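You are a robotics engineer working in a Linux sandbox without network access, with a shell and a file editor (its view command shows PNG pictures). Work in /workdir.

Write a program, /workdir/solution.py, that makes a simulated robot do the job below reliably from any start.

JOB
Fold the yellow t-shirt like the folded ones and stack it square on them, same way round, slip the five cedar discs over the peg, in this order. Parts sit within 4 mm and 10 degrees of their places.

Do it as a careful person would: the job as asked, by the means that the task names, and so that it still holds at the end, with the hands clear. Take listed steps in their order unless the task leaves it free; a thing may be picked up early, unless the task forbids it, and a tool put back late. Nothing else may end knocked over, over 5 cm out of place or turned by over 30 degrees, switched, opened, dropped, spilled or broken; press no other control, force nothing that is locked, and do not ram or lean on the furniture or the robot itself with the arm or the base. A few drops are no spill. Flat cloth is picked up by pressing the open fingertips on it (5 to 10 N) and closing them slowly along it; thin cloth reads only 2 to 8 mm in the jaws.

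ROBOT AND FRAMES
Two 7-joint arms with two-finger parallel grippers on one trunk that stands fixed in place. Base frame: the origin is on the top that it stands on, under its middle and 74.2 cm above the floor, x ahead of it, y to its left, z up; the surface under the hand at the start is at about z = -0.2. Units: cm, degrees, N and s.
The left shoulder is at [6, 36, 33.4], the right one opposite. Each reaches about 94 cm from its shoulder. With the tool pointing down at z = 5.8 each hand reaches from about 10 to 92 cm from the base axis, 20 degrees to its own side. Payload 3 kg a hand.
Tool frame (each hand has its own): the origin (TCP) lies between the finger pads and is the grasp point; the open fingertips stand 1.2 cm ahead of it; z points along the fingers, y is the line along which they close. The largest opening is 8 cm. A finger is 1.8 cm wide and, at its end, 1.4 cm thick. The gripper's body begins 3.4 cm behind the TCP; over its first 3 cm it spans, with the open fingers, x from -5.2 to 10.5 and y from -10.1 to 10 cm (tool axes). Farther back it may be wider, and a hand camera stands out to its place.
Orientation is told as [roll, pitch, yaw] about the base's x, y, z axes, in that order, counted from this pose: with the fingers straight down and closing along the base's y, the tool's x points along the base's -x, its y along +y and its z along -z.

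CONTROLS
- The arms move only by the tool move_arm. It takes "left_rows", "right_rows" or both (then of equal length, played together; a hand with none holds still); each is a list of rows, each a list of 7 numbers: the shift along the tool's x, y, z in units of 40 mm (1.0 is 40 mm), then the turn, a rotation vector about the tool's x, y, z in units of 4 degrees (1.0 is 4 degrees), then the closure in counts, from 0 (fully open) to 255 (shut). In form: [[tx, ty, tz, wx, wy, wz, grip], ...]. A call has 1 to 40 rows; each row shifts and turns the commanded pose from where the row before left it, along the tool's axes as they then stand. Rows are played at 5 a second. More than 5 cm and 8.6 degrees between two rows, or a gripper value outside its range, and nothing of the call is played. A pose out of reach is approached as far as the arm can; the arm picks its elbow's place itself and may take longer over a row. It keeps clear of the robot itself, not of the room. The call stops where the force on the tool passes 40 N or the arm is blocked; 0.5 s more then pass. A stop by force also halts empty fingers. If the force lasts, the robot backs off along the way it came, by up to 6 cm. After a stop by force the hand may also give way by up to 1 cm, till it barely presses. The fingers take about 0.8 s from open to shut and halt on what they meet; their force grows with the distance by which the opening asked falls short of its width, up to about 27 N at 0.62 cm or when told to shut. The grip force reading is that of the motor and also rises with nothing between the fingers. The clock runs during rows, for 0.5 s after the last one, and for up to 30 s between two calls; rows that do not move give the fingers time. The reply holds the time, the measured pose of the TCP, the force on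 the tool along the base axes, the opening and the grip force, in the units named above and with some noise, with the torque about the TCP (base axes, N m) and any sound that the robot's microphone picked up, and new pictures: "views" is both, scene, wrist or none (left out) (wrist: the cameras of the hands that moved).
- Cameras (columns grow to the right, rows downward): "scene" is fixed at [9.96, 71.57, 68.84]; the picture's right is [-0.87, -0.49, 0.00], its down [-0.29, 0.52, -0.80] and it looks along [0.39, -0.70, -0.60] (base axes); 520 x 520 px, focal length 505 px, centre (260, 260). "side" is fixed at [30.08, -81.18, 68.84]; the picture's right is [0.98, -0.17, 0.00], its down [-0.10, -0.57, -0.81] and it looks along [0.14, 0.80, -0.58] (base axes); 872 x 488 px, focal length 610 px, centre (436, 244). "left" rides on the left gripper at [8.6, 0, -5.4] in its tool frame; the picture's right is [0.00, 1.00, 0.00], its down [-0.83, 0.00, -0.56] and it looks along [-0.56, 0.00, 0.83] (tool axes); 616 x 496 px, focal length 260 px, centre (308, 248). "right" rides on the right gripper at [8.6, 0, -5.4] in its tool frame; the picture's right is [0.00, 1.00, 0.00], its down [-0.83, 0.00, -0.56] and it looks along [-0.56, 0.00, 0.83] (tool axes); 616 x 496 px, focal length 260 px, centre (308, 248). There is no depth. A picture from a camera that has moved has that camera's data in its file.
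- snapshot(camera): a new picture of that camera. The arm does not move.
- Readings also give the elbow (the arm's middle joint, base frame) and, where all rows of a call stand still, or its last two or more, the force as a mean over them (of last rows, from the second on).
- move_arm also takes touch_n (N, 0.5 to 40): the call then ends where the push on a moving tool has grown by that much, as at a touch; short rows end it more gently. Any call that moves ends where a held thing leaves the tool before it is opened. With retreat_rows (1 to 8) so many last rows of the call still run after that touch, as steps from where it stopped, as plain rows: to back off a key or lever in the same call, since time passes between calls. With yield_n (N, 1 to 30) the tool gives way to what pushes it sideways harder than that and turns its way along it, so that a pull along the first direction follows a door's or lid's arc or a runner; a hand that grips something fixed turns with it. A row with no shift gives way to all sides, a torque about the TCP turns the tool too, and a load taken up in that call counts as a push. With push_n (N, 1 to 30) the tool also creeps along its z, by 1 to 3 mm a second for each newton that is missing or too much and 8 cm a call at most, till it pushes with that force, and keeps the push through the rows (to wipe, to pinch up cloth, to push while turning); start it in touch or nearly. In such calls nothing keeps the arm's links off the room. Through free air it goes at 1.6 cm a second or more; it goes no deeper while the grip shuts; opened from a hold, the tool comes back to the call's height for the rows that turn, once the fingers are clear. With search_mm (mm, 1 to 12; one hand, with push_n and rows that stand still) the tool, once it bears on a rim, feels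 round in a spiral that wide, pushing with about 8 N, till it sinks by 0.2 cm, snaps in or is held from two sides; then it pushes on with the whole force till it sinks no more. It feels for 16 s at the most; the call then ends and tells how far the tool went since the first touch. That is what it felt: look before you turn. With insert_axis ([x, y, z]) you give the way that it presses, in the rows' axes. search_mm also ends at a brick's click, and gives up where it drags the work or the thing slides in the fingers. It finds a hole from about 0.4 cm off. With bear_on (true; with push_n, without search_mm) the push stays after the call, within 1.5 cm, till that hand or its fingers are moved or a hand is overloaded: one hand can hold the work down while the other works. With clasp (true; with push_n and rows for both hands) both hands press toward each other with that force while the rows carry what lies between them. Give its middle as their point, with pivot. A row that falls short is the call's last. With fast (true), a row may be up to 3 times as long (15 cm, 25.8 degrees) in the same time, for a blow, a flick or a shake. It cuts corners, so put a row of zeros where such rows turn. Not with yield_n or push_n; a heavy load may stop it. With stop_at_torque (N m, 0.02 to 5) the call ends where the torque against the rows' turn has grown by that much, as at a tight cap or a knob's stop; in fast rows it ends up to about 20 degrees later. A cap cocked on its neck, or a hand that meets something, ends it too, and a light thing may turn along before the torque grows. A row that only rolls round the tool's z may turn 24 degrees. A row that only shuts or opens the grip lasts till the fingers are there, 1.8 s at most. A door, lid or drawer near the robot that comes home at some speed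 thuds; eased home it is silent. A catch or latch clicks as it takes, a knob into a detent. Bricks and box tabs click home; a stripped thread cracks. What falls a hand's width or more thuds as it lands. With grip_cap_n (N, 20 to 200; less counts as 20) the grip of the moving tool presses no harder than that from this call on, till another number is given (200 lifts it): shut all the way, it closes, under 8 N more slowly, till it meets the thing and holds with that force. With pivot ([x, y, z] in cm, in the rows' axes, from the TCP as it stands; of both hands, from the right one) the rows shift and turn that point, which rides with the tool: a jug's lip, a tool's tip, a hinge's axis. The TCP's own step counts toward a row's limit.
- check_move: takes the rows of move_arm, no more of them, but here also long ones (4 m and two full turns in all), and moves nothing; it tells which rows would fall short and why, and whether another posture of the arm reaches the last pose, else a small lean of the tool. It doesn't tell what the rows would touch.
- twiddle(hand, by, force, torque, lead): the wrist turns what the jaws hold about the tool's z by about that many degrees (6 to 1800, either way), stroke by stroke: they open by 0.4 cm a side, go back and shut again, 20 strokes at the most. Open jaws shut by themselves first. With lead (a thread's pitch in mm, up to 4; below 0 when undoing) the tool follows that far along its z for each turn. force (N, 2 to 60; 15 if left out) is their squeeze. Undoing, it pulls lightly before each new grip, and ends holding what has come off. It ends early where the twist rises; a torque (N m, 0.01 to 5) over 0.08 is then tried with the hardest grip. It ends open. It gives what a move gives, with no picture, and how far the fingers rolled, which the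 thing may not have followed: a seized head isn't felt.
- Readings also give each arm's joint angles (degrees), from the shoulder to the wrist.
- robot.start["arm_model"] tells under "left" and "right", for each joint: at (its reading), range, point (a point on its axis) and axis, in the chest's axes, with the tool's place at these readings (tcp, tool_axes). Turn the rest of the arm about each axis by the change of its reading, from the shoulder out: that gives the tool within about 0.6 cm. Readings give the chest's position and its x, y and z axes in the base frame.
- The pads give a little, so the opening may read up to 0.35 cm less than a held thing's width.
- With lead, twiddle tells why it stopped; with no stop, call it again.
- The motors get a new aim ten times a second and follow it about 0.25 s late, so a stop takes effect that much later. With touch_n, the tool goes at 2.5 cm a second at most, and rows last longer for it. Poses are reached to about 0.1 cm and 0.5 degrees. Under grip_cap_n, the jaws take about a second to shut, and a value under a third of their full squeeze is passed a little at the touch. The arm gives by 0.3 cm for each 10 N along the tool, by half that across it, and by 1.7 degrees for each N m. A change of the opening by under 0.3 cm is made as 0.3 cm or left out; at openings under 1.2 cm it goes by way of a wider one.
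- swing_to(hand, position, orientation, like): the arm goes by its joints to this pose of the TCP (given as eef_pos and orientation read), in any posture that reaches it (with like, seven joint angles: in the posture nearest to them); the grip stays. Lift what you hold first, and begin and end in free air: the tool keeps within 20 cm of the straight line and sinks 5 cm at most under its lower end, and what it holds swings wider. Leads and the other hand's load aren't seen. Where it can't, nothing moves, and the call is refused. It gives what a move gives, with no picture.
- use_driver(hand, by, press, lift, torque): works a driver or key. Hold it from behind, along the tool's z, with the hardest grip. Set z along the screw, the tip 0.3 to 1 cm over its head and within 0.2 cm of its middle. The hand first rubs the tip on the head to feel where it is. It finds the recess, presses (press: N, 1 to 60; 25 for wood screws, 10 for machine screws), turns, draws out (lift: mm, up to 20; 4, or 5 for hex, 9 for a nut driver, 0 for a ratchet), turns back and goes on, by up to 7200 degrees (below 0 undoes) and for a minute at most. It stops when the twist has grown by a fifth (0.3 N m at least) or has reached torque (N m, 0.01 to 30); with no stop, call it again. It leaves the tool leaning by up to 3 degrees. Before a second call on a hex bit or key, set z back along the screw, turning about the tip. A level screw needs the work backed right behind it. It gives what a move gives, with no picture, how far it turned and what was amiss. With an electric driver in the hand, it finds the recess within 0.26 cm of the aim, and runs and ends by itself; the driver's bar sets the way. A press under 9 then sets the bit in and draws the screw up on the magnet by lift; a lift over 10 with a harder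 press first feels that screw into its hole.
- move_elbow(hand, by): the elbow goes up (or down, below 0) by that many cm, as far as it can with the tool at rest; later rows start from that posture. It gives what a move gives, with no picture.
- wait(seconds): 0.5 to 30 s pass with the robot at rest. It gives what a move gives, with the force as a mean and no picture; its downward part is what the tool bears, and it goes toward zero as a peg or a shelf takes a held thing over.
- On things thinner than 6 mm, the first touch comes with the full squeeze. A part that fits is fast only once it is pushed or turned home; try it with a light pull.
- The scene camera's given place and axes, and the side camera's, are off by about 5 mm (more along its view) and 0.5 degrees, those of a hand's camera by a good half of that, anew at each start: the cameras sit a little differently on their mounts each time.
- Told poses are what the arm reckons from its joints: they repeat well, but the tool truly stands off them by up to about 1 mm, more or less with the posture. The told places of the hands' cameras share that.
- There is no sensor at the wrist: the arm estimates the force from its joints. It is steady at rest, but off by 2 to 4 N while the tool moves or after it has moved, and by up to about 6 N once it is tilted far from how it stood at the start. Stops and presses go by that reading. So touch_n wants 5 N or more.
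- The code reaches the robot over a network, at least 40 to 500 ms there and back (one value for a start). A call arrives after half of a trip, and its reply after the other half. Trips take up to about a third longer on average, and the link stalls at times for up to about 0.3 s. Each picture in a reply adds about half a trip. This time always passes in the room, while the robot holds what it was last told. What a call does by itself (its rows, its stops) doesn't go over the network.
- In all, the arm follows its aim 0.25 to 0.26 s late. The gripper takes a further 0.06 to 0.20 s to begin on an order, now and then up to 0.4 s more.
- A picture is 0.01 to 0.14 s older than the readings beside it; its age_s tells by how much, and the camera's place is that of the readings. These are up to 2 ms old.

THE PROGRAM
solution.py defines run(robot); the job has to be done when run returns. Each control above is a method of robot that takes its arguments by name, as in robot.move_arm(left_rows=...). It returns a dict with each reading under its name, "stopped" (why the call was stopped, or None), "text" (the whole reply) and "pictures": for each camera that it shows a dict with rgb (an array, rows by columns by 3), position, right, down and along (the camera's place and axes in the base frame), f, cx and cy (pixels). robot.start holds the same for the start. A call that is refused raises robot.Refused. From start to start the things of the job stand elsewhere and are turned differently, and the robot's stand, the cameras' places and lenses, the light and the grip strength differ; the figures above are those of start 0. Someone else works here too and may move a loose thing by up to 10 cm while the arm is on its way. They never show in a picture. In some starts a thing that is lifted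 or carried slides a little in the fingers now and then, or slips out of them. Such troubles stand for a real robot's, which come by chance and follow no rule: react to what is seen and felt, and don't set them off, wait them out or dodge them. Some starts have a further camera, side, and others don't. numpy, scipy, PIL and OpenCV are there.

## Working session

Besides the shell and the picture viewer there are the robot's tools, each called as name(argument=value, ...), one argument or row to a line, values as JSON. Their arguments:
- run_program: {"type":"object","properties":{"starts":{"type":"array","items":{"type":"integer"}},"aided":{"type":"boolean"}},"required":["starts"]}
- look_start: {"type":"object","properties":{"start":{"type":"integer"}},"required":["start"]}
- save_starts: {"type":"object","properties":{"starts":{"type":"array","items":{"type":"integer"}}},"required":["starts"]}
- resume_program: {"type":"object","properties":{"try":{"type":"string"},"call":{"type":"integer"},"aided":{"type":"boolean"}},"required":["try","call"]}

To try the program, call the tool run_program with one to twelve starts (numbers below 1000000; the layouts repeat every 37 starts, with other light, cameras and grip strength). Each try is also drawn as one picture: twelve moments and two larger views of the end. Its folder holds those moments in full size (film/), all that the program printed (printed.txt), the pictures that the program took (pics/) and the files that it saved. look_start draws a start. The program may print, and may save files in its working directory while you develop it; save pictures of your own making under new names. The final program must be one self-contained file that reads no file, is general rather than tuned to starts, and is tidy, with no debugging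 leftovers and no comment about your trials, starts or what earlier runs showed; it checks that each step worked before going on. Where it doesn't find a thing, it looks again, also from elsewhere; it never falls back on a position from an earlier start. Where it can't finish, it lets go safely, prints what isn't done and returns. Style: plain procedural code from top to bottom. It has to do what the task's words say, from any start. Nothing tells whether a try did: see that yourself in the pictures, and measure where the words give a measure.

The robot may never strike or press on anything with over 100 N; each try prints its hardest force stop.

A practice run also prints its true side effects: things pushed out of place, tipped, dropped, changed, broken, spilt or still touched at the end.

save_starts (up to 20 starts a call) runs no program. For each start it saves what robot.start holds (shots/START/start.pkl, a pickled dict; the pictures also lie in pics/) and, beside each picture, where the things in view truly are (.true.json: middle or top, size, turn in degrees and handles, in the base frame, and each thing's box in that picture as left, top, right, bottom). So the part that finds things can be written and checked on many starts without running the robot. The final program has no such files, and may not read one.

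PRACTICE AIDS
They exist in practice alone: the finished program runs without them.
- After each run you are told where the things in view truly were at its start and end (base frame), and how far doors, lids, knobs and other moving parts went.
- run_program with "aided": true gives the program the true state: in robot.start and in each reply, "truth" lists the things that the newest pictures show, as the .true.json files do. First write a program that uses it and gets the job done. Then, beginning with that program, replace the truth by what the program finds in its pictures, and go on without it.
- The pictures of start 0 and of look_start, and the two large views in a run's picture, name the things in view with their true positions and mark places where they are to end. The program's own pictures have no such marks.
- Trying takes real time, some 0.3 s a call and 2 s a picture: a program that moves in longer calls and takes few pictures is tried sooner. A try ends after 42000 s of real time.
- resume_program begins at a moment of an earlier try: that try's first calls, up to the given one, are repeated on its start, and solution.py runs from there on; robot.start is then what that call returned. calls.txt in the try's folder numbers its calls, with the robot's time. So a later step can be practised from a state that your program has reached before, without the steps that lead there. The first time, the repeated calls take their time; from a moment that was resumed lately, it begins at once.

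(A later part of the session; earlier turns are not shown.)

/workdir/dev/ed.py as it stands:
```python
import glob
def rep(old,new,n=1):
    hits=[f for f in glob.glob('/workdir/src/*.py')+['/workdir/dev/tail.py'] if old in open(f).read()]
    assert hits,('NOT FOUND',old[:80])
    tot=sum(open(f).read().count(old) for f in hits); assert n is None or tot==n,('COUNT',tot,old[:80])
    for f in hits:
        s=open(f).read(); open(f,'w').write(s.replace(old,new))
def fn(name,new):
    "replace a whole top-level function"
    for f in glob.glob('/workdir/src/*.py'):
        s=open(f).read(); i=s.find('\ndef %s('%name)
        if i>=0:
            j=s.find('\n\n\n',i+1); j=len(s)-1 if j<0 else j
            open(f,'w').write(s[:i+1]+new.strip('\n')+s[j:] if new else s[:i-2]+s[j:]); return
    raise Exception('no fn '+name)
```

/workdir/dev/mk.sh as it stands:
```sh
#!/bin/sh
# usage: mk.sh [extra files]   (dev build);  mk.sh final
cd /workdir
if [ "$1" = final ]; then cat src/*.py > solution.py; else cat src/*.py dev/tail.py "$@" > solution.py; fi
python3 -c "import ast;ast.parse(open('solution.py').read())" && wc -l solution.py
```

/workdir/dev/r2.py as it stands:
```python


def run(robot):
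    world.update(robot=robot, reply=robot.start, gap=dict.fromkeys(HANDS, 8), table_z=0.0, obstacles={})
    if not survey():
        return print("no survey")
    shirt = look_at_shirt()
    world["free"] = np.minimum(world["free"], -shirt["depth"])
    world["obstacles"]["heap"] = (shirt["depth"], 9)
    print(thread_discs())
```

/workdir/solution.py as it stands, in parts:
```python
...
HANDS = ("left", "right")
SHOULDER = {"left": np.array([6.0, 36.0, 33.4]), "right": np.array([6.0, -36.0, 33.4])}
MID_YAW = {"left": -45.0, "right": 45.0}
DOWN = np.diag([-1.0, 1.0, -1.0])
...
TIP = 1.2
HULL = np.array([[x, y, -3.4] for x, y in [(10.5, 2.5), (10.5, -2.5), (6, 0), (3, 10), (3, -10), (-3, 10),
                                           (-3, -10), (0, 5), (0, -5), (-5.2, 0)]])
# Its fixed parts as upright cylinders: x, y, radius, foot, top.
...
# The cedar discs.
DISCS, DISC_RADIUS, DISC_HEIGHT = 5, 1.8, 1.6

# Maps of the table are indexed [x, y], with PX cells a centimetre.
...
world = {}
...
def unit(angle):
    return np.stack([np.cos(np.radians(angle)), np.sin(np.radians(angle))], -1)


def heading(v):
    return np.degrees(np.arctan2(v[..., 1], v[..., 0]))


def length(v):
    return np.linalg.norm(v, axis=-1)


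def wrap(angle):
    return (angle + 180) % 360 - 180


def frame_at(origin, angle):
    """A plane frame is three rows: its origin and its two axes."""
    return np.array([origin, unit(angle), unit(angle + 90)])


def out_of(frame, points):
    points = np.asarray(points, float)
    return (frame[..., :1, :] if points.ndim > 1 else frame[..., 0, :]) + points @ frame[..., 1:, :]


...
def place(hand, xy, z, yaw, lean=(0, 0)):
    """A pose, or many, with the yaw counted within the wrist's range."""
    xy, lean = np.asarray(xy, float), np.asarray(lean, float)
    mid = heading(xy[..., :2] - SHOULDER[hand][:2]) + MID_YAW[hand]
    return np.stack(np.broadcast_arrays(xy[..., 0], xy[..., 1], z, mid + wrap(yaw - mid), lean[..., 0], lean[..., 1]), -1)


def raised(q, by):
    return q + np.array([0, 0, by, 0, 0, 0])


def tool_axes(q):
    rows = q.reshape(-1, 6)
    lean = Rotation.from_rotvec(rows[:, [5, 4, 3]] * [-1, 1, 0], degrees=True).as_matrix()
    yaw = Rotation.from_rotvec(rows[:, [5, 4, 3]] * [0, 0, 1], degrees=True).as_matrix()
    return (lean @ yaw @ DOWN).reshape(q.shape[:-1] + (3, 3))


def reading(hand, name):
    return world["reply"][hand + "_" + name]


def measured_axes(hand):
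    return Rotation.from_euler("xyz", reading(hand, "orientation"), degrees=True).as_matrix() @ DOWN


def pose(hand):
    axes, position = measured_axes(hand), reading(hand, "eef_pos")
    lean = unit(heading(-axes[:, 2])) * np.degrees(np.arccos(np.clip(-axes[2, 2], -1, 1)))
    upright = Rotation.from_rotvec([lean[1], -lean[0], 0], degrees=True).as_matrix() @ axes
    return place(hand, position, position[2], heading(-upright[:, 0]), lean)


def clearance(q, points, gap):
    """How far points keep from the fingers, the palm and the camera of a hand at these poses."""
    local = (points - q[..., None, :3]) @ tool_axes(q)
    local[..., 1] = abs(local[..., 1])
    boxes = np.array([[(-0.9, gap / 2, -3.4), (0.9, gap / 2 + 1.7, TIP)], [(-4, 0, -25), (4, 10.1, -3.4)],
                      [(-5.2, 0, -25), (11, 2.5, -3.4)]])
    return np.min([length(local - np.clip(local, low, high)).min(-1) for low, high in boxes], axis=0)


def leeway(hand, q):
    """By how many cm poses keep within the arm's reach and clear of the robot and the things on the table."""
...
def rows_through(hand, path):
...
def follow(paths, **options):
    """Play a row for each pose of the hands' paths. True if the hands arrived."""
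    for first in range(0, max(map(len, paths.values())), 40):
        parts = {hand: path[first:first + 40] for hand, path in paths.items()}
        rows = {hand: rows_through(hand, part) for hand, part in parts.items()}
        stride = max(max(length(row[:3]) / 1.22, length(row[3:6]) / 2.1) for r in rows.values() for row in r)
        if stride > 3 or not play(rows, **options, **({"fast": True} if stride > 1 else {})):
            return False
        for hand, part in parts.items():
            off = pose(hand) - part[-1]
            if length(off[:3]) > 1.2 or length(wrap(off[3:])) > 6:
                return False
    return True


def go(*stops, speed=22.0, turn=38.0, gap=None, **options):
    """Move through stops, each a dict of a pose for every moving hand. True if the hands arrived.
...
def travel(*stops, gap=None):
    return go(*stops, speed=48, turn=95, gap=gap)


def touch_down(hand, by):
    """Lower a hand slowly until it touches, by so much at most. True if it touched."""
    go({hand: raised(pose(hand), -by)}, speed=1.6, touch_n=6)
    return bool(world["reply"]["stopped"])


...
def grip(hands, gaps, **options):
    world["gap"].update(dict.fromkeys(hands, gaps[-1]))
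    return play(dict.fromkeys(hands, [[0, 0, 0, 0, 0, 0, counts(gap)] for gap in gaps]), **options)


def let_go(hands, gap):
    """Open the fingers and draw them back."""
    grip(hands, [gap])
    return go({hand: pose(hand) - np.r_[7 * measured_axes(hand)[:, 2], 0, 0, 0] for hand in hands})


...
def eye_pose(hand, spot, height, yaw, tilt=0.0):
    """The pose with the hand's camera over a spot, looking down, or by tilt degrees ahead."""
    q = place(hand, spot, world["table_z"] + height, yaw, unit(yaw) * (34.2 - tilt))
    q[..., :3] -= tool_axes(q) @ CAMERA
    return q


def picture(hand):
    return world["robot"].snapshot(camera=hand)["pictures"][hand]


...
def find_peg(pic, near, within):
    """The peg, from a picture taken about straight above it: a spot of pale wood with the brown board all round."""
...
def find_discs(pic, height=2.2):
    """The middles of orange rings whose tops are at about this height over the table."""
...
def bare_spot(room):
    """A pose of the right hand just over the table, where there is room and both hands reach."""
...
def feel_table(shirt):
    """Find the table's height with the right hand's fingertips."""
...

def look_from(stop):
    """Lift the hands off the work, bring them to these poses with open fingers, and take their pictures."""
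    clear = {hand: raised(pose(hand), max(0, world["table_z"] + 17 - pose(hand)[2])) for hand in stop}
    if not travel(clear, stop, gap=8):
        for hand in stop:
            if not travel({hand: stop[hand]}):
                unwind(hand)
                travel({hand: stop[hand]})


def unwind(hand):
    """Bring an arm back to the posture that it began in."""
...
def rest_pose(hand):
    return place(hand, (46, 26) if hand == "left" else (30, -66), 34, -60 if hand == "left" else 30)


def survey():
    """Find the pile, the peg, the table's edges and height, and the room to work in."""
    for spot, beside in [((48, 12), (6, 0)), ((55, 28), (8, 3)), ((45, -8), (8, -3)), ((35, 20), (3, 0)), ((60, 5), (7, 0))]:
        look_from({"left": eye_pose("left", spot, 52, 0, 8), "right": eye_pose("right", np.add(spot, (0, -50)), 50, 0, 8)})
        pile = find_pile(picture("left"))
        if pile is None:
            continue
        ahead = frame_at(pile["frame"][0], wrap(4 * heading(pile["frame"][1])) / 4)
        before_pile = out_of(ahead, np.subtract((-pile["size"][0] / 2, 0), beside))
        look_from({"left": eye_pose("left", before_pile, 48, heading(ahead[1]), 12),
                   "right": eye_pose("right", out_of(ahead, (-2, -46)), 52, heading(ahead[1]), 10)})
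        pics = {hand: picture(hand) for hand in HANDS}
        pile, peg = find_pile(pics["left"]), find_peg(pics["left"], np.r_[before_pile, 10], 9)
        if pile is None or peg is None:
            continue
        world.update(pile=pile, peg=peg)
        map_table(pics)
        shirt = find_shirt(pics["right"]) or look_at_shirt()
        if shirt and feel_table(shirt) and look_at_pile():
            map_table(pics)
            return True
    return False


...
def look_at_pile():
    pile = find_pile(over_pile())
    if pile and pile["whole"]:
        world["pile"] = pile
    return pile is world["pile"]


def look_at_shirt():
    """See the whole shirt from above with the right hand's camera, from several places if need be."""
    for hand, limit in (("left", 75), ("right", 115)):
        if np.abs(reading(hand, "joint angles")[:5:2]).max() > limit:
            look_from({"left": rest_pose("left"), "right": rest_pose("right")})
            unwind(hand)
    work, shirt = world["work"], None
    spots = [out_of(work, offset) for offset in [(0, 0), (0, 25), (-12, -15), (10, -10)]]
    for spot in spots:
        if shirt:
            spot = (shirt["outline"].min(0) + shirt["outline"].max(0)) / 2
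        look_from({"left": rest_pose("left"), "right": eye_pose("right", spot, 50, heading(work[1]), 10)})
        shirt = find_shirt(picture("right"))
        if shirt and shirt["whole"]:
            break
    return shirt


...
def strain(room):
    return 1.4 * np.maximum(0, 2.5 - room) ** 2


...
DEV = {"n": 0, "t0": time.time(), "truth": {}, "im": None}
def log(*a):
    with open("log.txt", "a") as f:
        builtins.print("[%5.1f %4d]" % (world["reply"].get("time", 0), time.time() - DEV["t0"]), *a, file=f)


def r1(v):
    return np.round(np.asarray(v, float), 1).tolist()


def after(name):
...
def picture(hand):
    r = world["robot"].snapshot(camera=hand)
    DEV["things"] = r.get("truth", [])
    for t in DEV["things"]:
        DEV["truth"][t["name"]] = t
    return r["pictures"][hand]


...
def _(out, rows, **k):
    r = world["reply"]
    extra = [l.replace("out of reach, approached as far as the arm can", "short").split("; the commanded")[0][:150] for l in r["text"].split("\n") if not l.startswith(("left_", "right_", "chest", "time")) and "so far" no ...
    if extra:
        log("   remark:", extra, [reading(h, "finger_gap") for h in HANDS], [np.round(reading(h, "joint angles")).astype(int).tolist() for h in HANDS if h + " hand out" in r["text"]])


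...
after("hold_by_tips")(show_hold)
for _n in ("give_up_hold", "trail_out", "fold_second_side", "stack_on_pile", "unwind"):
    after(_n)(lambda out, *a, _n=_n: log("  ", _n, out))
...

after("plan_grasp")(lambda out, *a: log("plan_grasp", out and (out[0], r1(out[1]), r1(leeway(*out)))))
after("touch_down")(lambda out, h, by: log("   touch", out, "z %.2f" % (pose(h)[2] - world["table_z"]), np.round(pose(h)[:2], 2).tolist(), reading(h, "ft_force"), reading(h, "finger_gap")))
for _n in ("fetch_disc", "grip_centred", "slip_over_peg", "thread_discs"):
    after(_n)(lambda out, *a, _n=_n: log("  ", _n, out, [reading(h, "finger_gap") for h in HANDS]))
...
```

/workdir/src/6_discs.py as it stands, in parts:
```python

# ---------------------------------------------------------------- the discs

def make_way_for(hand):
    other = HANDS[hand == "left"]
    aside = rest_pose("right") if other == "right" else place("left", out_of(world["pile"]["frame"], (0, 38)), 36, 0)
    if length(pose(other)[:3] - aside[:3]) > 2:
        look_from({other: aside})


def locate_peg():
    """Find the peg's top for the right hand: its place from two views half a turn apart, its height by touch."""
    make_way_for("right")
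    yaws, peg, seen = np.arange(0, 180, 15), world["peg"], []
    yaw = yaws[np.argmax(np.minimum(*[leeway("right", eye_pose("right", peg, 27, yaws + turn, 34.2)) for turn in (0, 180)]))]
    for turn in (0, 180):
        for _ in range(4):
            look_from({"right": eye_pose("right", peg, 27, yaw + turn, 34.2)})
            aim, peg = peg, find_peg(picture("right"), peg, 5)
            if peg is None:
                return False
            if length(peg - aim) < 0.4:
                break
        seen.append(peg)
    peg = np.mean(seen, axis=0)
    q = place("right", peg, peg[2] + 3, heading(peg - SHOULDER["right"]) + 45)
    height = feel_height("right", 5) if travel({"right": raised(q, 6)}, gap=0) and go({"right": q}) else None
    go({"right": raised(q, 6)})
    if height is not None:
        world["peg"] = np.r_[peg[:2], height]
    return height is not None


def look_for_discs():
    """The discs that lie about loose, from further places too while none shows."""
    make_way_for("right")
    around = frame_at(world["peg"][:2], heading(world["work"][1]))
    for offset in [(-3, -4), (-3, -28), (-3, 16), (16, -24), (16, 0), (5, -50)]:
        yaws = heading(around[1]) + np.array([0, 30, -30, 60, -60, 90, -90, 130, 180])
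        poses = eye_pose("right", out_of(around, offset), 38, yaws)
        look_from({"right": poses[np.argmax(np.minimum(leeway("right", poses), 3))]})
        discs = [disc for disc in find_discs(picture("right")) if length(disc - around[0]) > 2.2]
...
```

```bash
cd /workdir && cat > /tmp/e.py <<'E'
import sys; sys.path.insert(0,'/workdir/dev')
from ed import *
rep('''HULL = np.array([[x, y, -3.4] for x, y in [(10.5, 2.5), (10.5, -2.5), (6, 0), (3, 10), (3, -10), (-3, 10),
                                           (-3, -10), (0, 5), (0, -5), (-5.2, 0)]])''',
'''HULL = np.array([(10.5, 2.5, -4.1), (10.5, -2.5, -4.1), (6, 0, -3.4), (3, 10, -3.4), (3, -10, -3.4), (-3, 10, -3.4),
                 (-3, -10, -3.4), (0, 5, -3.4), (0, -5, -3.4), (-5.2, 0, -3.4)])''')
rep('''DISCS, DISC_RADIUS, DISC_HEIGHT = 5, 1.8, 1.6''','''DISCS, DISC_RADIUS, DISC_HEIGHT = 5, 1.8, 1.6
BOARD_TOP, PEG_TOP = 0.8, 9.6''')
rep('''def tool_axes(q):''','''def backed(q, by):
    """A pose drawn back along its fingers."""
    return q - np.r_[by * tool_axes(q)[:, 2], 0, 0, 0]


def tool_axes(q):''')
rep('''        for hand, part in parts.items():
            off = pose(hand) - part[-1]
            if length(off[:3]) > 1.2 or length(wrap(off[3:])) > 6:
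                return False
    return True
''','''        if not all(is_at(hand, part[-1]) for hand, part in parts.items()):
            return False
    return True
''')
rep('''def clearance(q, points, gap):''','''def is_at(hand, q):
    off = pose(hand) - q
    return length(off[:3]) < 1.2 and length(wrap(off[3:])) < 6


def clear_of_work(hand):
    """A hand's pose, lifted over all that is on the table."""
    return raised(pose(hand), max(0, world["table_z"] + 17 - pose(hand)[2]))


def clearance(q, points, gap):''')
rep('''def touch_down(hand, by):''','''def swing(hand, q):
    """Lift a hand and bring it to a pose by the arm's joints, so that the elbow ends upright. True if it arrived.

    Where the direct way is barred, the hand is turned farther out, where it has more room."""
    robot, sign = world["robot"], np.sign(MID_YAW[hand])
    if not is_at(hand, clear_of_work(hand)):
        travel({hand: clear_of_work(hand)})
    roomy = [place(hand, (44, -22 * sign), 30, end[3], end[4:]) for end in (pose(hand), q)]
    for stop in [q] + roomy + [q]:
        azimuth = heading(backed(stop, 20)[:3] - SHOULDER[hand])
        try:
            world["reply"] = robot.swing_to(
                hand=hand, position=stop[:3].tolist(),
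                orientation=Rotation.from_matrix(tool_axes(stop) @ DOWN).as_euler("xyz", degrees=True).tolist(),
                like=[float(sign * azimuth), 15, 0, 110, 0, 55, float(sign * (azimuth - stop[3]))])
        except robot.Refused:
            continue
        if is_at(hand, q):
            return True
    return False


def touch_down(hand, by):''')
rep('''    return go({hand: pose(hand) - np.r_[7 * measured_axes(hand)[:, 2], 0, 0, 0] for hand in hands})''','''    return go({hand: backed(pose(hand), 7) for hand in hands})''')
fn('look_from','''
def look_from(stop):
    """Lift the hands off the work and bring them to these poses with open fingers."""
    if not travel({hand: clear_of_work(hand) for hand in stop}, stop, gap=8):
        for hand in 2 * list(stop):
            if not is_at(hand, stop[hand]):
                swing(hand, stop[hand])
''')
fn('unwind','')
rep('''            look_from({"left": rest_pose("left"), "right": rest_pose("right")})
            unwind(hand)''','''            look_from({"left": rest_pose("left"), "right": rest_pose("right")})
            swing(hand, rest_pose(hand))''')
rep('''        if shirt and feel_table(shirt) and look_at_pile():
''','''        if shirt and feel_table(shirt) and look_at_pile():
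            world["peg"][2] = world["table_z"] + PEG_TOP
''')
rep('np.r_[before_pile, 10], 9)','np.r_[before_pile, PEG_TOP], 9)')
rep('"stack_on_pile", "unwind"):','"stack_on_pile"):')
rep('''"changed by as much as was asked" not in l]''','''"changed by as much as was asked" not in l and "joints allow a turn" not in l]''')
open('/workdir/src/6_discs.py','w').write('''

# ---------------------------------------------------------------- the discs

def make_way_for(hand):
    other = HANDS[hand == "left"]
    aside = rest_pose("right") if other == "right" else place("left", (38, 62), 34, -20)
    if not is_at(other, aside):
        swing(other, aside)


def locate_peg():
    """Find the peg as the right hand reckons it, from two views half a turn apart."""
    make_way_for("right")
    yaws, peg, seen = np.arange(0, 180, 15), world["peg"], []
    yaw = yaws[np.argmax(np.minimum(*[leeway("right", eye_pose("right", peg, 27, yaws + turn, 34.2)) for turn in (0, 180)]))]
    for turn in (0, 180):
        swing("right", eye_pose("right", peg, 27, yaw + turn, 34.2))
        for _ in range(4):
            look_from({"right": eye_pose("right", peg, 27, yaw + turn, 34.2)})
            aim, peg = peg, find_peg(picture("right"), peg, 5)
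            if peg is None:
                return False
            if length(peg - aim) < 0.4:
                break
        seen.append(peg)
    world["peg"] = np.mean(seen, axis=0)
    return True


def view_of(spot):
    """The right hand's picture from straight above a spot."""
    make_way_for("right")
    poses = eye_pose("right", spot, 38, heading(world["work"][1]) + np.array([0, 30, -30, 60, -60, 90, -90, 130, 180]))
    grip(["right"], [8])
    swing("right", poses[np.argmax(np.minimum(leeway("right", poses), 3))])
    return picture("right")


def loose_discs(pic):
    return [disc for disc in find_discs(pic) if length(disc - world["peg"][:2]) > 2.4
            and length(disc - pic["position"][:2]) < 28]


def look_for_discs(everywhere):
    """Check that the peg has stayed in its place, and find the discs that lie loose round it or farther off."""
    pic = view_of(world["peg"])
    if find_peg(pic, world["peg"], 0.9) is None:
        moved = find_peg(pic, world["peg"], 12)
        if moved is not None:
            world["peg"] = moved
        locate_peg()
        pic = view_of(world["peg"])
    around, discs = frame_at(world["peg"][:2], heading(world["work"][1])), loose_discs(pic)
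    for offset in [(-5, -25), (-5, 18), (18, -24), (18, 10), (5, -50), (-16, -14)] * everywhere:
        discs = discs or loose_discs(view_of(out_of(around, offset)))
    return discs


def stood_off(q, share):
    """A leaning hand that can't come all the way takes a disc with the front edges of its fingers."""
    return q + np.r_[share * min(length(q[4:]) / 15, 1.4) * unit(heading(q[4:])), 0, 0, 0, 0]


def way_down(q):
    return [raised(backed(q, 8), 9), raised(backed(q, 1), 4), raised(q, 2.8), q]


def shortfall(hand, way):
    return world["robot"].check_move(**{hand + "_rows": rows_through(hand, np.array(way))})["text"]


def plan_grasp(discs, failed):
    """A hand and a pose for picking up one of the discs, with the fingers and the hand clear of all else."""
    grid = np.meshgrid(np.arange(0, 360, 10), (0, 12, -12, 24, -19, -25, 35, 44), (0, 12, -12))
    yaw, lean, side = (g.ravel() for g in grid)
    choices = []
    for index, disc in enumerate(discs):
        others = np.array([np.r_[other, world["table_z"] + 1.6] for other in discs if other is not disc] + [(0, 0, -50)])
        for hand in HANDS:
            poses = place(hand, disc, world["table_z"] + 1.6, yaw, lean[:, None] * unit(yaw) + side[:, None] * unit(yaw + 90))
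            lowest = (HULL @ np.swapaxes(tool_axes(poses), -1, -2))[..., 2].min(-1) + 1.6
            crowded = np.maximum(0, DISC_RADIUS + 1 - clearance(poses, others, 5.6))
            costs = (2 * strain(leeway(hand, poses)) + 25 * crowded ** 2 + 1000 * (lowest < 0.3)
                     + abs(lean) / 6 + abs(side) / 3 + 5 * (hand == "left") + 2 * index)
            for _, missed in filter(lambda grasp: grasp[0] == hand and length(grasp[1][:2] - disc) < 1.5, failed):
                costs += 15 + 60 * (length(wrap(poses[:, 3:] - missed[3:])) < 25)
            choices += [(costs[i], hand, poses[i]) for i in np.argsort(costs)[:40]]
    for _, hand, q in sorted(choices, key=lambda choice: choice[0]):
        make_way_for(hand)
        if "no clear posture" not in shortfall(hand, way_down(stood_off(q, 1))[::3]):
            return hand, q
    return None


def has_disc(hand):
    return world["gap"][hand] == 0 and reading(hand, "finger_gap") > 1


def reach_for_disc(hand, q, opening, top):
    """Come over a disc, look once more, and lower the open fingers round it. True if they got there."""
    grip([hand], [8])
    if not swing(hand, way_down(q)[0]):
        return False
    near = [disc for disc in find_discs(picture(hand), top) if length(disc - q[:2]) < 2.4]
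    for share in np.linspace(0, 1, 6) if near else []:
        way = way_down(stood_off(np.r_[near[0], q[2:]], share))
        if "fall short" not in shortfall(hand, way):
            if not go(*[{hand: stop} for stop in way[:-1]], speed=12, gap=opening):
                return False
            if touch_down(hand, 2.8):
                go({hand: raised(pose(hand), 0.15)})
            return pose(hand)[2] < world["table_z"] + top + 0.6
    return False


def set_disc_down(hand, spot):
    """Carry the disc to the bare spot and put it down there, level as it was picked up."""
    now = pose(hand)
    turns = np.arange(-180, 180, 15)
    poses = place(hand, spot, world["table_z"] + 3.2, now[3] + turns, length(now[4:]) * unit(heading(now[4:]) + turns))
    q = poses[np.argmin(strain(leeway(hand, poses)) + abs(poses[:, 3] - now[3]) / 100)]
    high = backed(now, 7)
    high[2] = world["table_z"] + PEG_TOP + 4
    out = np.r_[(2 * high[:2] + q[:2]) / 3, high[2:]]
    lifted = go({hand: raised(backed(now, 1), 2)}, {hand: high}, speed=14)
    over = lifted and has_disc(hand) and go({hand: out}, {hand: raised(q, 10)}, turn=60)
    if has_disc(hand) and (over or swing(hand, raised(q, 14))):
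        go({hand: q})
    if has_disc(hand):
        touch_down(hand, pose(hand)[2] - world["table_z"] - 1)
    held = has_disc(hand)
    let_go([hand], 6)
    return held and length(pose(hand)[:2] - spot[:2]) < 7


def fetch_disc(hand, q, spot):
    """Pick a disc up where it lies and bring it to the bare spot."""
    if reach_for_disc(hand, q, 5.6, 2.2):
        grip([hand], [4.5, 0, 0])
    if has_disc(hand):
        return set_disc_down(hand, spot)
    let_go([hand], 5.6)
    return False


def grip_centred(spot):
    """Take the disc from the bare spot, centring it in the right hand by closing twice, a quarter turn apart."""
    make_way_for("right")
    if reach_for_disc("right", np.r_[spot[:2], world["table_z"] + TIP + 0.2, spot[3:]], 6.5, DISC_HEIGHT):
        grip(["right"], [4.5, 4, 0, 5])
        go({"right": pose("right") - (0, 0, 0, 90, 0, 0)}, turn=80)
        grip(["right"], [4, 0, 0])
    if has_disc("right") and abs(reading("right", "finger_gap") - 2 * DISC_RADIUS) < 0.45:
        return True
    let_go(["right"], 6.5)
    return False


def slip_over_peg(spot):
    """Bring the held disc over the peg, feel it on, and let it go as far down as the hand gets."""
    peg, now = world["peg"], pose("right")
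    on_top = place("right", peg, now[2] + PEG_TOP, heading(peg - SHOULDER["right"]) + 45)
    over = raised(on_top, 3)
    if go({"right": raised(now, PEG_TOP + 3)}, {"right": over}, {"right": raised(on_top, 1)}) and has_disc("right"):
        if touch_down("right", 2.6) and pose("right")[2] > on_top[2] - 1:
            grip(["right"], [0] * 8, push_n=8, search_mm=6)
        if has_disc("right") and pose("right")[2] < on_top[2] - 0.6:
            touch_down("right", pose("right")[2] - (peg[2] - 2.7))
        if has_disc("right") and pose("right")[2] < on_top[2] - 1.8:
            let_go(["right"], 5.5)
            return True
    if has_disc("right"):
        set_disc_down("right", spot)
        locate_peg()
    return False


def thread_discs():
    """Slip the discs over the peg, one by one. True if all are on it."""
    world["obstacles"]["low"] = (world["obstacles"]["low"][0], BOARD_TOP)
    if not (locate_peg() or locate_peg()):
        return False
    spot, failed, count, worked = bare_spot(world["free"]), [], 0, True
    for _ in range(6 * DISCS):
        discs = [] if worked else [disc for disc in loose_discs(view_of(spot)) if length(disc - spot[:2]) < 9]
        discs = sorted(discs or look_for_discs(count < DISCS), key=lambda disc: length(disc - spot[:2]))
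        if not discs:
            return count >= DISCS
        worked = length(discs[0] - spot[:2]) < 1.5
        if not worked:
            grasp = plan_grasp(discs, failed)
            worked = grasp is not None and fetch_disc(*grasp, spot)
            if grasp is not None and not worked:
                failed.append(grasp)
        worked = worked and grip_centred(spot) and slip_over_peg(spot)
        count += worked
    return False
''')
rep('''for _n in ("fetch_disc",''','''after("swing")(lambda out, h, q: out or log("   SWING FAILED", h, r1(q), r1(leeway(h, q)), world["reply"]["stopped"]))
after("shortfall")(lambda out, h, way: "fall short" in out and DEV.update(short=DEV.get("short", 0) + 1, why=out[:200]))
after("reach_for_disc")(lambda out, h, *a: log("   reach", out, r1(pose(h)), DEV.pop("short", ""), DEV.pop("why", "")))
for _n in ("fetch_disc",''')
rep('''log("plan_grasp", out and (out[0], r1(out[1]), r1(leeway(*out))))''','''log("plan_grasp", out and (out[0], r1(out[1]), r1(leeway(*out))), DEV.pop("short", ""), DEV.pop("why", ""))''')
E
python3 /tmp/e.py && dev/mk.sh dev/r2.py && grep -n "unwind" solution.py; python3 -m pyflakes solution.py 2>/dev/null | head
```

```text
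1372 solution.py
```

run_program(
  starts=[32,26,11,370,13,384],
  aided=true,
)

```text
start 32: the program ran to its end; ended at 419 s after 241 calls; force stops 1, the hardest at 40 N; side effects: none; picture: runs/018_start32/film.png
truly, at the start (base frame, cm): yellow t-shirt middle [40.0, -60.7, 2.7], its own corners (two of the hem, then the upper outer ends) [[37.2, -62.5, 0.5], [39.8, -62.6, -0.2], [47.5, -68.0, -0.2], [35.4, -51.4, -0.1]], the middle of its top edge [44.0, -58.2, -0.1], 22% lying open; cedar disc middle [10.7, -24.1, 1.1], turned -82.0 degrees; cedar disc middle [14.1, -12.5, 1.3], turned 179.0 degrees; cedar disc middle [12.9, -7.4, 1.3], turned 88.0 degrees; cedar disc middle [10.0, -0.1, 1.1], turned 32.0 degrees; cedar disc middle [11.8, 7.4, 1.3], turned -178.0 degrees; folded green t-shirt middle [40.7, -3.6, 3.6], turned 89.0 degrees; folded blue t-shirt middle [40.8, -2.7, 1.5], turned 86.0 degrees; washing board middle [36.6, -2.9, 4.5], turned 88.0 degrees
truly, at the end (base frame, cm): yellow t-shirt middle [40.0, -60.7, 2.7], its own corners (two of the hem, then the upper outer ends) [[37.2, -62.5, 0.5], [39.8, -62.6, -0.2], [47.5, -68.0, -0.2], [35.4, -51.4, -0.1]], the middle of its top edge [44.0, -58.2, -0.1], 22% lying open; cedar disc middle [22.3, -3.8, 7.7], turned 10.0 degrees; cedar disc middle [22.2, -3.9, 1.3], turned -84.0 degrees; cedar disc middle [22.2, -3.9, 2.9], turned -79.0 degrees; cedar disc middle [22.2, -3.8, 6.1], turned 130.0 degrees; cedar disc middle [22.3, -3.9, 4.5], turned -99.0 degrees; folded green t-shirt middle [40.8, -4.3, 3.6], turned 91.0 degrees; washing board middle [36.7, -3.9, 4.5], turned 90.0 degrees; folded blue t-shirt middle [40.7, -3.7, 1.5], turned 88.0 degrees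; cedar board middle [13.0, -7.5, 0.1], turned 88.0 degrees; orange towel middle [48.6, 23.5, 2.2], its own corners [[49.3, 31.5, 0.2], [38.7, 22.0, 1.2], [57.4, 18.1, 0.0], [45.5, 29.7, 5.0]], 24% lying open
True

start 26: the program ran to its end; ended at 1508 s after 2162 calls; force stops 2, the hardest at 40 N; side effects: none; picture: runs/018_start26/film.png
truly, at the start (base frame, cm): yellow t-shirt middle [39.7, -41.2, 2.4], its own corners (two of the hem, then the upper outer ends) [[36.3, -40.8, 0.2], [38.3, -42.5, -0.5], [40.8, -51.6, -0.6], [41.9, -31.1, -0.5]], the middle of its top edge [44.3, -41.7, -0.5], 21% lying open; cedar disc middle [17.2, -3.9, 0.7], turned -125.0 degrees; cedar disc middle [16.4, 4.8, 0.9], turned 115.0 degrees; cedar disc middle [16.5, 12.6, 0.9], turned 81.0 degrees; cedar disc middle [13.8, 19.8, 0.7], turned -130.0 degrees; cedar disc middle [15.6, 27.7, 0.8], turned -63.0 degrees; folded green t-shirt middle [44.5, 13.2, 3.3], turned 82.0 degrees; folded blue t-shirt middle [44.7, 14.0, 1.1], turned 80.0 degrees; washing board middle [40.6, 14.3, 4.1], turned 81.0 degrees; orange towel middle [55.5, 39.1, 1.8], its own corners [[57.1, 47.0, -0.2], [45.6, 38.8, 0.8], [63.7, 32.7, -0.4], [53.2, 45.6, 4.7]], 24% lying open
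truly, at the end (base frame, cm): yellow t-shirt middle [39.7, -41.2, 2.4], its own corners (two of the hem, then the upper outer ends) [[36.3, -40.8, 0.2], [38.3, -42.5, -0.5], [40.8, -51.6, -0.6], [41.9, -31.1, -0.5]], the middle of its top edge [44.3, -41.7, -0.5], 21% lying open; cedar disc middle [26.1, 16.4, 0.9], turned -51.0 degrees; cedar disc middle [26.2, 16.5, 2.5], turned -168.0 degrees; cedar disc middle [26.2, 16.4, 4.1], turned 153.0 degrees; cedar disc middle [26.3, 16.5, 5.7], turned -55.0 degrees; cedar disc middle [15.2, 27.9, 0.7], turned -57.0 degrees; cedar board middle [16.5, 12.6, -0.3], turned 81.0 degrees; washing board middle [40.5, 14.3, 4.1], turned 81.0 degrees; folded green t-shirt middle [44.5, 13.1, 3.3], turned 82.0 degrees; folded blue t-shirt middle [44.7, 13.9, 1.1], turned 80.0 degrees; orange towel middle [55.5, 39.1, 1.8], its own corners [[57.1, 47.0, -0.2], [45.6, 38.8, 0.8], [63.7, 32.7, -0.4], [53.2, 45.6, 4.7]], 24% lying open
False

start 11: the program ran to its end; ended at 371 s after 229 calls; force stops 0; side effects: none; picture: runs/018_start11/film.png
truly, at the start (base frame, cm): yellow t-shirt middle [52.2, -36.6, 2.3], its own corners (two of the hem, then the upper outer ends) [[48.9, -37.3, 0.1], [51.4, -38.3, -0.6], [57.0, -45.8, -0.7], [50.7, -26.3, -0.6]], the middle of its top edge [56.8, -35.4, -0.6], 21% lying open; cedar disc middle [18.4, -3.3, 0.7], turned 55.0 degrees; cedar disc middle [17.7, 6.6, 0.8], turned 100.0 degrees; cedar disc middle [16.6, 13.2, 0.8], turned 100.0 degrees; cedar disc middle [15.4, 19.7, 0.8], turned 100.0 degrees; cedar disc middle [14.3, 26.2, 0.8], turned 100.0 degrees; folded green t-shirt middle [42.9, 22.8, 3.1], turned 101.0 degrees; folded blue t-shirt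 middle [42.8, 23.6, 1.0], turned 98.0 degrees; washing board middle [38.8, 22.6, 4.0], turned 100.0 degrees; orange towel middle [44.9, 50.9, 1.7], its own corners [[43.9, 58.9, -0.3], [35.6, 47.4, 0.7], [54.7, 47.5, -0.5], [40.6, 56.3, 4.6]], 24% lying open
truly, at the end (base frame, cm): yellow t-shirt middle [52.2, -36.6, 2.3], its own corners (two of the hem, then the upper outer ends) [[48.9, -37.3, 0.1], [51.4, -38.3, -0.6], [57.0, -45.8, -0.7], [50.7, -26.3, -0.6]], the middle of its top edge [56.8, -35.4, -0.6], 21% lying open; cedar disc middle [24.9, 20.0, 0.8], turned 133.0 degrees; cedar disc middle [24.9, 20.0, 2.4], turned 160.0 degrees; cedar disc middle [24.9, 20.0, 4.0], turned 149.0 degrees; cedar disc middle [24.7, 20.1, 5.6], turned 179.0 degrees; cedar disc middle [24.8, 20.1, 7.2], turned 164.0 degrees; folded green t-shirt middle [43.2, 22.6, 3.1], turned 101.0 degrees; washing board middle [39.1, 22.4, 4.0], turned 99.0 degrees; folded blue t-shirt middle [43.2, 23.5, 1.0], turned 98.0 degrees; cedar board middle [16.1, 13.0, -0.4], turned 101.0 degrees; orange towel middle [44.9, 50.9, 1.7], its own corners [[43.9, 58.9, -0.3], [35.6, 47.4, 0.7], [54.7, 47.5, -0.5], [40.6, 56.3, 4.6]], 24% lying open
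True

start 370: the program ran to its end; ended at 529 s after 301 calls; force stops 2, the hardest at 44 N; side effects: gw board was pushed out of place; picture: runs/018_start370/film.png
truly, at the start (base frame, cm): yellow t-shirt middle [41.6, -52.9, 3.0], its own corners (two of the hem, then the upper outer ends) [[38.4, -54.0, 0.8], [40.9, -54.7, 0.1], [47.3, -61.6, 0.0], [39.1, -42.9, 0.1]], the middle of its top edge [46.0, -51.3, 0.1], 21% lying open; cedar disc middle [11.9, -19.7, 1.3], turned 84.0 degrees; cedar disc middle [10.3, -9.7, 1.5], turned 96.0 degrees; cedar disc middle [9.6, -3.1, 1.5], turned 96.0 degrees; cedar disc middle [8.9, 3.5, 1.5], turned 96.0 degrees; cedar disc middle [4.3, 12.6, 1.2], turned 67.0 degrees; folded green t-shirt middle [36.6, 4.6, 3.8], turned 97.0 degrees; folded blue t-shirt middle [36.6, 5.5, 1.7], turned 94.0 degrees; washing board middle [32.4, 4.7, 4.7], turned 96.0 degrees
truly, at the end (base frame, cm): yellow t-shirt middle [41.6, -52.9, 3.0], its own corners (two of the hem, then the upper outer ends) [[38.4, -54.0, 0.8], [40.9, -54.7, 0.1], [47.3, -61.6, 0.0], [39.1, -42.9, 0.1]], the middle of its top edge [46.0, -51.3, 0.1], 21% lying open; cedar disc middle [36.5, -19.7, 1.5], turned -131.0 degrees; cedar disc middle [10.3, -9.7, 1.5], turned 96.0 degrees; cedar disc middle [9.6, -3.1, 1.5], turned 96.0 degrees; cedar disc middle [8.9, 3.5, 1.5], turned 96.0 degrees; cedar disc middle [4.3, 12.6, 1.2], turned 67.0 degrees; folded green t-shirt middle [52.1, -9.7, 3.8], turned 126.0 degrees; washing board middle [48.4, -11.6, 4.7], turned 124.0 degrees; folded blue t-shirt middle [51.7, -8.6, 1.7], turned 123.0 degrees; cedar board middle [9.6, -3.1, 0.3], turned 96.0 degrees; orange towel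 middle [40.6, 32.5, 2.4], its own corners [[40.1, 40.6, 0.4], [31.0, 29.7, 1.4], [50.1, 28.4, 0.2], [36.6, 38.2, 5.3]], 24% lying open
False

start 13: the program ran to its end; ended at 539 s after 285 calls; force stops 0; side effects: none; picture: runs/018_start13/film.png
truly, at the start (base frame, cm): yellow t-shirt middle [37.9, -43.0, 2.6], its own corners (two of the hem, then the upper outer ends) [[34.5, -43.0, 0.4], [36.7, -44.5, -0.3], [40.5, -53.1, -0.3], [38.7, -32.7, -0.3]], the middle of its top edge [42.6, -42.9, -0.3], 21% lying open; cedar disc middle [14.6, -7.1, 1.0], turned -147.0 degrees; cedar disc middle [10.9, -0.1, 1.2], turned 93.0 degrees; cedar disc middle [7.9, 6.9, 1.2], turned 120.0 degrees; cedar disc middle [10.2, 13.1, 1.2], turned 93.0 degrees; cedar disc middle [7.9, 19.8, 1.2], turned -133.0 degrees; folded green t-shirt middle [37.8, 13.0, 3.5], turned 94.0 degrees; folded blue t-shirt middle [37.8, 13.8, 1.4], turned 92.0 degrees; washing board middle [33.7, 13.3, 4.4], turned 93.0 degrees; orange towel middle [43.1, 40.7, 2.0], its own corners [[43.0, 48.7, 0.0], [33.4, 38.3, 1.0], [52.4, 36.2, -0.2], [39.4, 46.5, 4.9]], 24% lying open
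truly, at the end (base frame, cm): yellow t-shirt middle [37.9, -43.0, 2.6], its own corners (two of the hem, then the upper outer ends) [[34.5, -43.0, 0.4], [36.7, -44.5, -0.3], [40.5, -53.1, -0.3], [38.7, -32.7, -0.3]], the middle of its top edge [42.6, -42.9, -0.3], 21% lying open; cedar disc middle [19.2, 12.5, 1.2], turned -81.0 degrees; cedar disc middle [19.3, 12.5, 2.8], turned 166.0 degrees; cedar disc middle [19.3, 12.5, 4.4], turned -166.0 degrees; cedar disc middle [19.3, 12.5, 6.0], turned 164.0 degrees; cedar disc middle [19.2, 12.4, 7.6], turned -58.0 degrees; folded green t-shirt middle [37.8, 13.0, 3.5], turned 94.0 degrees; washing board middle [33.7, 13.3, 4.4], turned 93.0 degrees; folded blue t-shirt middle [37.9, 13.8, 1.4], turned 92.0 degrees; cedar board middle [10.6, 6.6, 0.0], turned 93.0 degrees; orange towel middle [43.1, 40.7, 2.0], its own corners [[43.0, 48.7, 0.0], [33.4, 38.3, 1.0], [52.4, 36.2, -0.2], [39.4, 46.5, 4.9]], 24% lying open
True

start 384: the program ran to its end; ended at 410 s after 247 calls; force stops 1, the hardest at 40 N; side effects: none; picture: runs/018_start384/film.png
truly, at the start (base frame, cm): yellow t-shirt middle [23.5, -66.8, 2.6], its own corners (two of the hem, then the upper outer ends) [[20.1, -67.3, 0.4], [22.5, -68.5, -0.3], [27.6, -76.4, -0.3], [22.7, -56.5, -0.2]], the middle of its top edge [28.1, -66.0, -0.2], 21% lying open; cedar disc middle [6.8, -15.3, 1.2], turned -178.0 degrees; cedar disc middle [8.1, -9.3, 1.2], turned -166.0 degrees; cedar disc middle [11.4, -4.3, 1.2], turned 76.0 degrees; cedar disc middle [13.0, 2.1, 1.2], turned 76.0 degrees; cedar disc middle [12.7, 7.8, 1.2], turned 160.0 degrees; folded green t-shirt middle [39.4, -6.2, 3.5], turned 77.0 degrees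; folded blue t-shirt middle [39.7, -5.4, 1.4], turned 74.0 degrees; washing board middle [35.5, -4.7, 4.4], turned 76.0 degrees; orange towel middle [52.7, 18.6, 2.1], its own corners [[55.0, 26.4, 0.1], [42.7, 19.2, 1.1], [60.2, 11.6, -0.1], [50.9, 25.3, 4.9]], 24% lying open
truly, at the end (base frame, cm): yellow t-shirt middle [23.5, -66.8, 2.6], its own corners (two of the hem, then the upper outer ends) [[20.1, -67.3, 0.4], [22.5, -68.5, -0.3], [27.6, -76.4, -0.3], [22.7, -56.5, -0.2]], the middle of its top edge [28.1, -66.0, -0.2], 21% lying open; cedar disc middle [21.9, -1.5, 7.6], turned -84.0 degrees; cedar disc middle [22.1, -1.5, 1.2], turned -63.0 degrees; cedar disc middle [21.9, -1.6, 6.0], turned -174.0 degrees; cedar disc middle [22.0, -1.5, 4.4], turned 164.0 degrees; cedar disc middle [22.0, -1.5, 2.8], turned -143.0 degrees; folded green t-shirt middle [39.9, -6.4, 3.5], turned 78.0 degrees; washing board middle [36.1, -4.9, 4.4], turned 76.0 degrees; folded blue t-shirt middle [40.2, -5.6, 1.4], turned 75.0 degrees; cedar board middle [11.4, -4.3, 0.0], turned 76.0 degrees; orange towel middle [52.7, 18.6, 2.1], its own corners [[55.0, 26.4, 0.1], [42.7, 19.2, 1.1], [60.2, 11.6, -0.1], [50.9, 25.3, 4.9]], 24% lying open
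truly, parts that move: green mailer front wall turns from 90 (shut) to 0 (open) degrees: 0 at the start, 0 to 0 on the way, 0 at the end
True
```

```bash
cd /workdir; cut -c1-260 runs/018_start370/log.txt | sed -n 3,42p; echo; grep -n -B3 -A3 "remark.*force\|FAILED" runs/018_start32/log.txt | cut -c1-260 | head -40
```

```text
[ 12.7   12]    remark: ['stopped in row 9 (right hand): the force on the tool passed its limit at 40 N (the readings are from after the stop)'] [8.0, 3.04] []
[ 12.7   12]    touch True z 1.15 [36.01, -19.94] [-0.2, 0.0, -0.2] 3.04
[ 18.9   19] survey True z -0.05 [36.8, 4.8] 6.5 [22.0, 18.2] work [37.9, -37.8] 5.5 {'centre': [36.6, 4.6, 3.8], 'yaw': 97.0} [-0.1, 9.5]
[ 21.3   21] look o02 area 318 whole (0.21, 10.0)
[ 28.3   28]    find_peg [17.62, 3.28, 9.55]
[ 30.0   29]    find_peg [17.57, 3.33, 9.55]
[ 36.9   35]    find_peg [18.55, 3.23, 9.55]
[ 38.6   37]    find_peg [18.52, 3.26, 9.55]
[ 38.6   37] locate_peg True [18.04, 3.29, 9.55] {'centre': [32.4, 4.7, 4.7], 'yaw': 96.0, 'foot_top_z': [-0.1, 9.5]}
[ 45.6   43]    find_peg [17.9, 3.52, 9.55]
[ 45.6   44]    discs [[9.9, -9.6], [8.7, 3.9], [9.3, -2.8], [4.1, 13.2], [11.6, -19.6]] err [0.4, 0.4, 0.4, 0.6, 0.3]
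[ 50.9   48] plan_grasp ('left', [11.6, -19.6, 1.6, -130.0, 7.7, 9.2], 2.5) 1 left hand would fall short: row 2 (row 2: the arm would meet the robot's body; short by 6.3 cm and 0.0 degrees; another posture of the arm reaches the last pose)
[ 56.9   54]    discs [[10.5, -9.7], [12.1, -19.7]] err [0.2, 0.2]
[ 62.8   59]    touch True z 2.14 [12.13, -19.71] [-1.0, 1.3, 2.6] 5.6
[ 63.8   62]    reach True [12.1, -19.7, 2.2, -129.9, 7.9, 9.0]  
[ 73.4   79]    touch True z 1.64 [36.04, -20.02] [-1.1, -0.1, 2.5] 3.52
[ 76.0   81]    fetch_disc True [6.0, 8.0]
[ 84.7   89]    discs [[35.9, -20.7]] err [0.4]
[ 90.8   94]    touch False z 1.35 [35.92, -20.65] [-2.0, -1.2, 0.3] 6.48
[ 90.8   94]    reach True [35.9, -20.6, 1.3, 118.1, 0.1, -0.4]  
[ 97.1  100]    grip_centred True [6.0, 3.56]
[103.2  110]    touch True z 10.82 [18.09, 3.47] [-1.6, -0.8, 1.1] 3.56
[105.9  114]    remark: ['the right tool went since the first touch: [-0.02, -0.16, -1.13]', 'stopped in row 8 (right hand): the held thing left the tool'] [6.0, 1.16] []
[107.2  117]    touch True z 9.67 [18.07, 3.29] [-1.0, -2.7, 0.3] 1.16
[112.4  130]    remark: ['stopped in row 3 (right hand): the force on the tool passed its limit at 44 N (the readings are from after the stop)'] [6.0, 1.2] []
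[112.4  130]    GO FAILED {'right': ([36.0, -20.0, 3.2, 117.7, -0.2, 0.1], [36.4, -19.8, 8.2, 117.8, -0.7, 0.7], 4.4, [14.8, -32.3, 64.6])}
[113.6  133]    touch True z 8.13 [36.4, -19.8] [0.1, -1.1, -4.1] 1.2
[122.9  142]    find_peg None
[122.9  142] locate_peg False [18.04, 3.29, 9.55] {'centre': [48.4, -11.6, 4.7], 'yaw': 124.0, 'foot_top_z': [-0.1, 9.5]}
[122.9  142]    slip_over_peg False [6.0, 8.0]
[126.7  146]    discs [[8.5, 4.5], [9.8, -9.0], [9.1, -2.3], [36.4, -19.5]] err [1.0, 0.9, 0.9, 0.2]
[132.3  151]    discs [] err []
[132.3  151]    reach False [36.1, -20.0, 18.4, 118.1, -0.0, 0.1]  
[135.3  153]    grip_centred False [6.0, 6.48]
[140.6  158]    discs [[8.5, 4.4], [9.8, -9.0], [9.2, -2.3], [36.4, -19.5]] err [1.0, 0.9, 0.9, 0.3]
[146.1  163]    discs [] err []
[146.1  163]    reach False [36.0, -20.0, 18.4, 118.0, 0.2, 0.0]  
[149.1  164]    grip_centred False [6.0, 6.48]
[154.3  169]    discs [[8.5, 4.4], [9.8, -9.0], [9.1, -2.3], [36.4, -19.5]] err [1.0, 0.9, 0.9, 0.2]
[159.9  174]    discs [] err []

32-[133.4  181]    remark: ['right hand short: row 4 (row 4: joint 2, 4 at its end (1 is at the shoulder); short by 2.2 cm and 0.0 degrees)'] [6.02, 3.58] [[1, -99, 96, 174, 90, 89, -143]]
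33-[135.5  184]    remark: ['right hand short: row 2 (row 2: joint 2, 4 at its end (1 is at the shoulder); short by 3.3 cm and 0.0 degrees)'] [6.02, 3.58] [[3, -99, 95, 174, 89, 90, -141]]
34-[137.4  187]    remark: ['right hand short: row 2 (row 2: joint 2, 4 at its end (1 is at the shoulder); short by 1.1 cm and 0.0 degrees)'] [6.02, 3.58] [[-1, -99, 96, 174, 90, 89, -145]]
35:[137.4  187]    GO FAILED {'right': ([39.0, -29.0, 12.9, 150.1, -9.9, 5.9], [24.6, -17.1, 13.3, 150.0, -9.8, 6.3], -0.3, [-24.9, -27.1, 27.8])}
36-[146.2  201]    touch True z 1.55 [39.0, -29.02] [0.2, -0.2, 0.7] 3.58
37-[148.3  203]    fetch_disc True [6.02, 5.98]
38-[152.2  207]    discs [[38.6, -29.3], [10.2, -24.2]] err [0.5, 0.4]
--
78-[311.9  414]    touch True z 2.23 [9.79, -0.51] [0.3, -1.6, 1.5] 5.57
79-[312.7  415]    reach True [9.8, -0.6, 2.1, 139.7, 14.4, -12.2]  
80-[322.1  431]    touch True z 1.61 [39.01, -29.0] [-0.2, -1.7, 1.2] 3.48
81:[323.0  432]    remark: ['stopped in row 1 (right hand): the force on the tool passed its limit at 40 N (the readings are from after the stop)'] [6.02, 4.2] []
82-[324.0  433]    fetch_disc True [6.02, 5.98]
83-[328.9  437]    discs [[38.3, -29.0], [10.2, -24.3]] err [0.5, 0.4]
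84-[334.3  441]    touch False z 1.38 [38.26, -29.01] [0.8, -0.5, 0.9] 6.48
```

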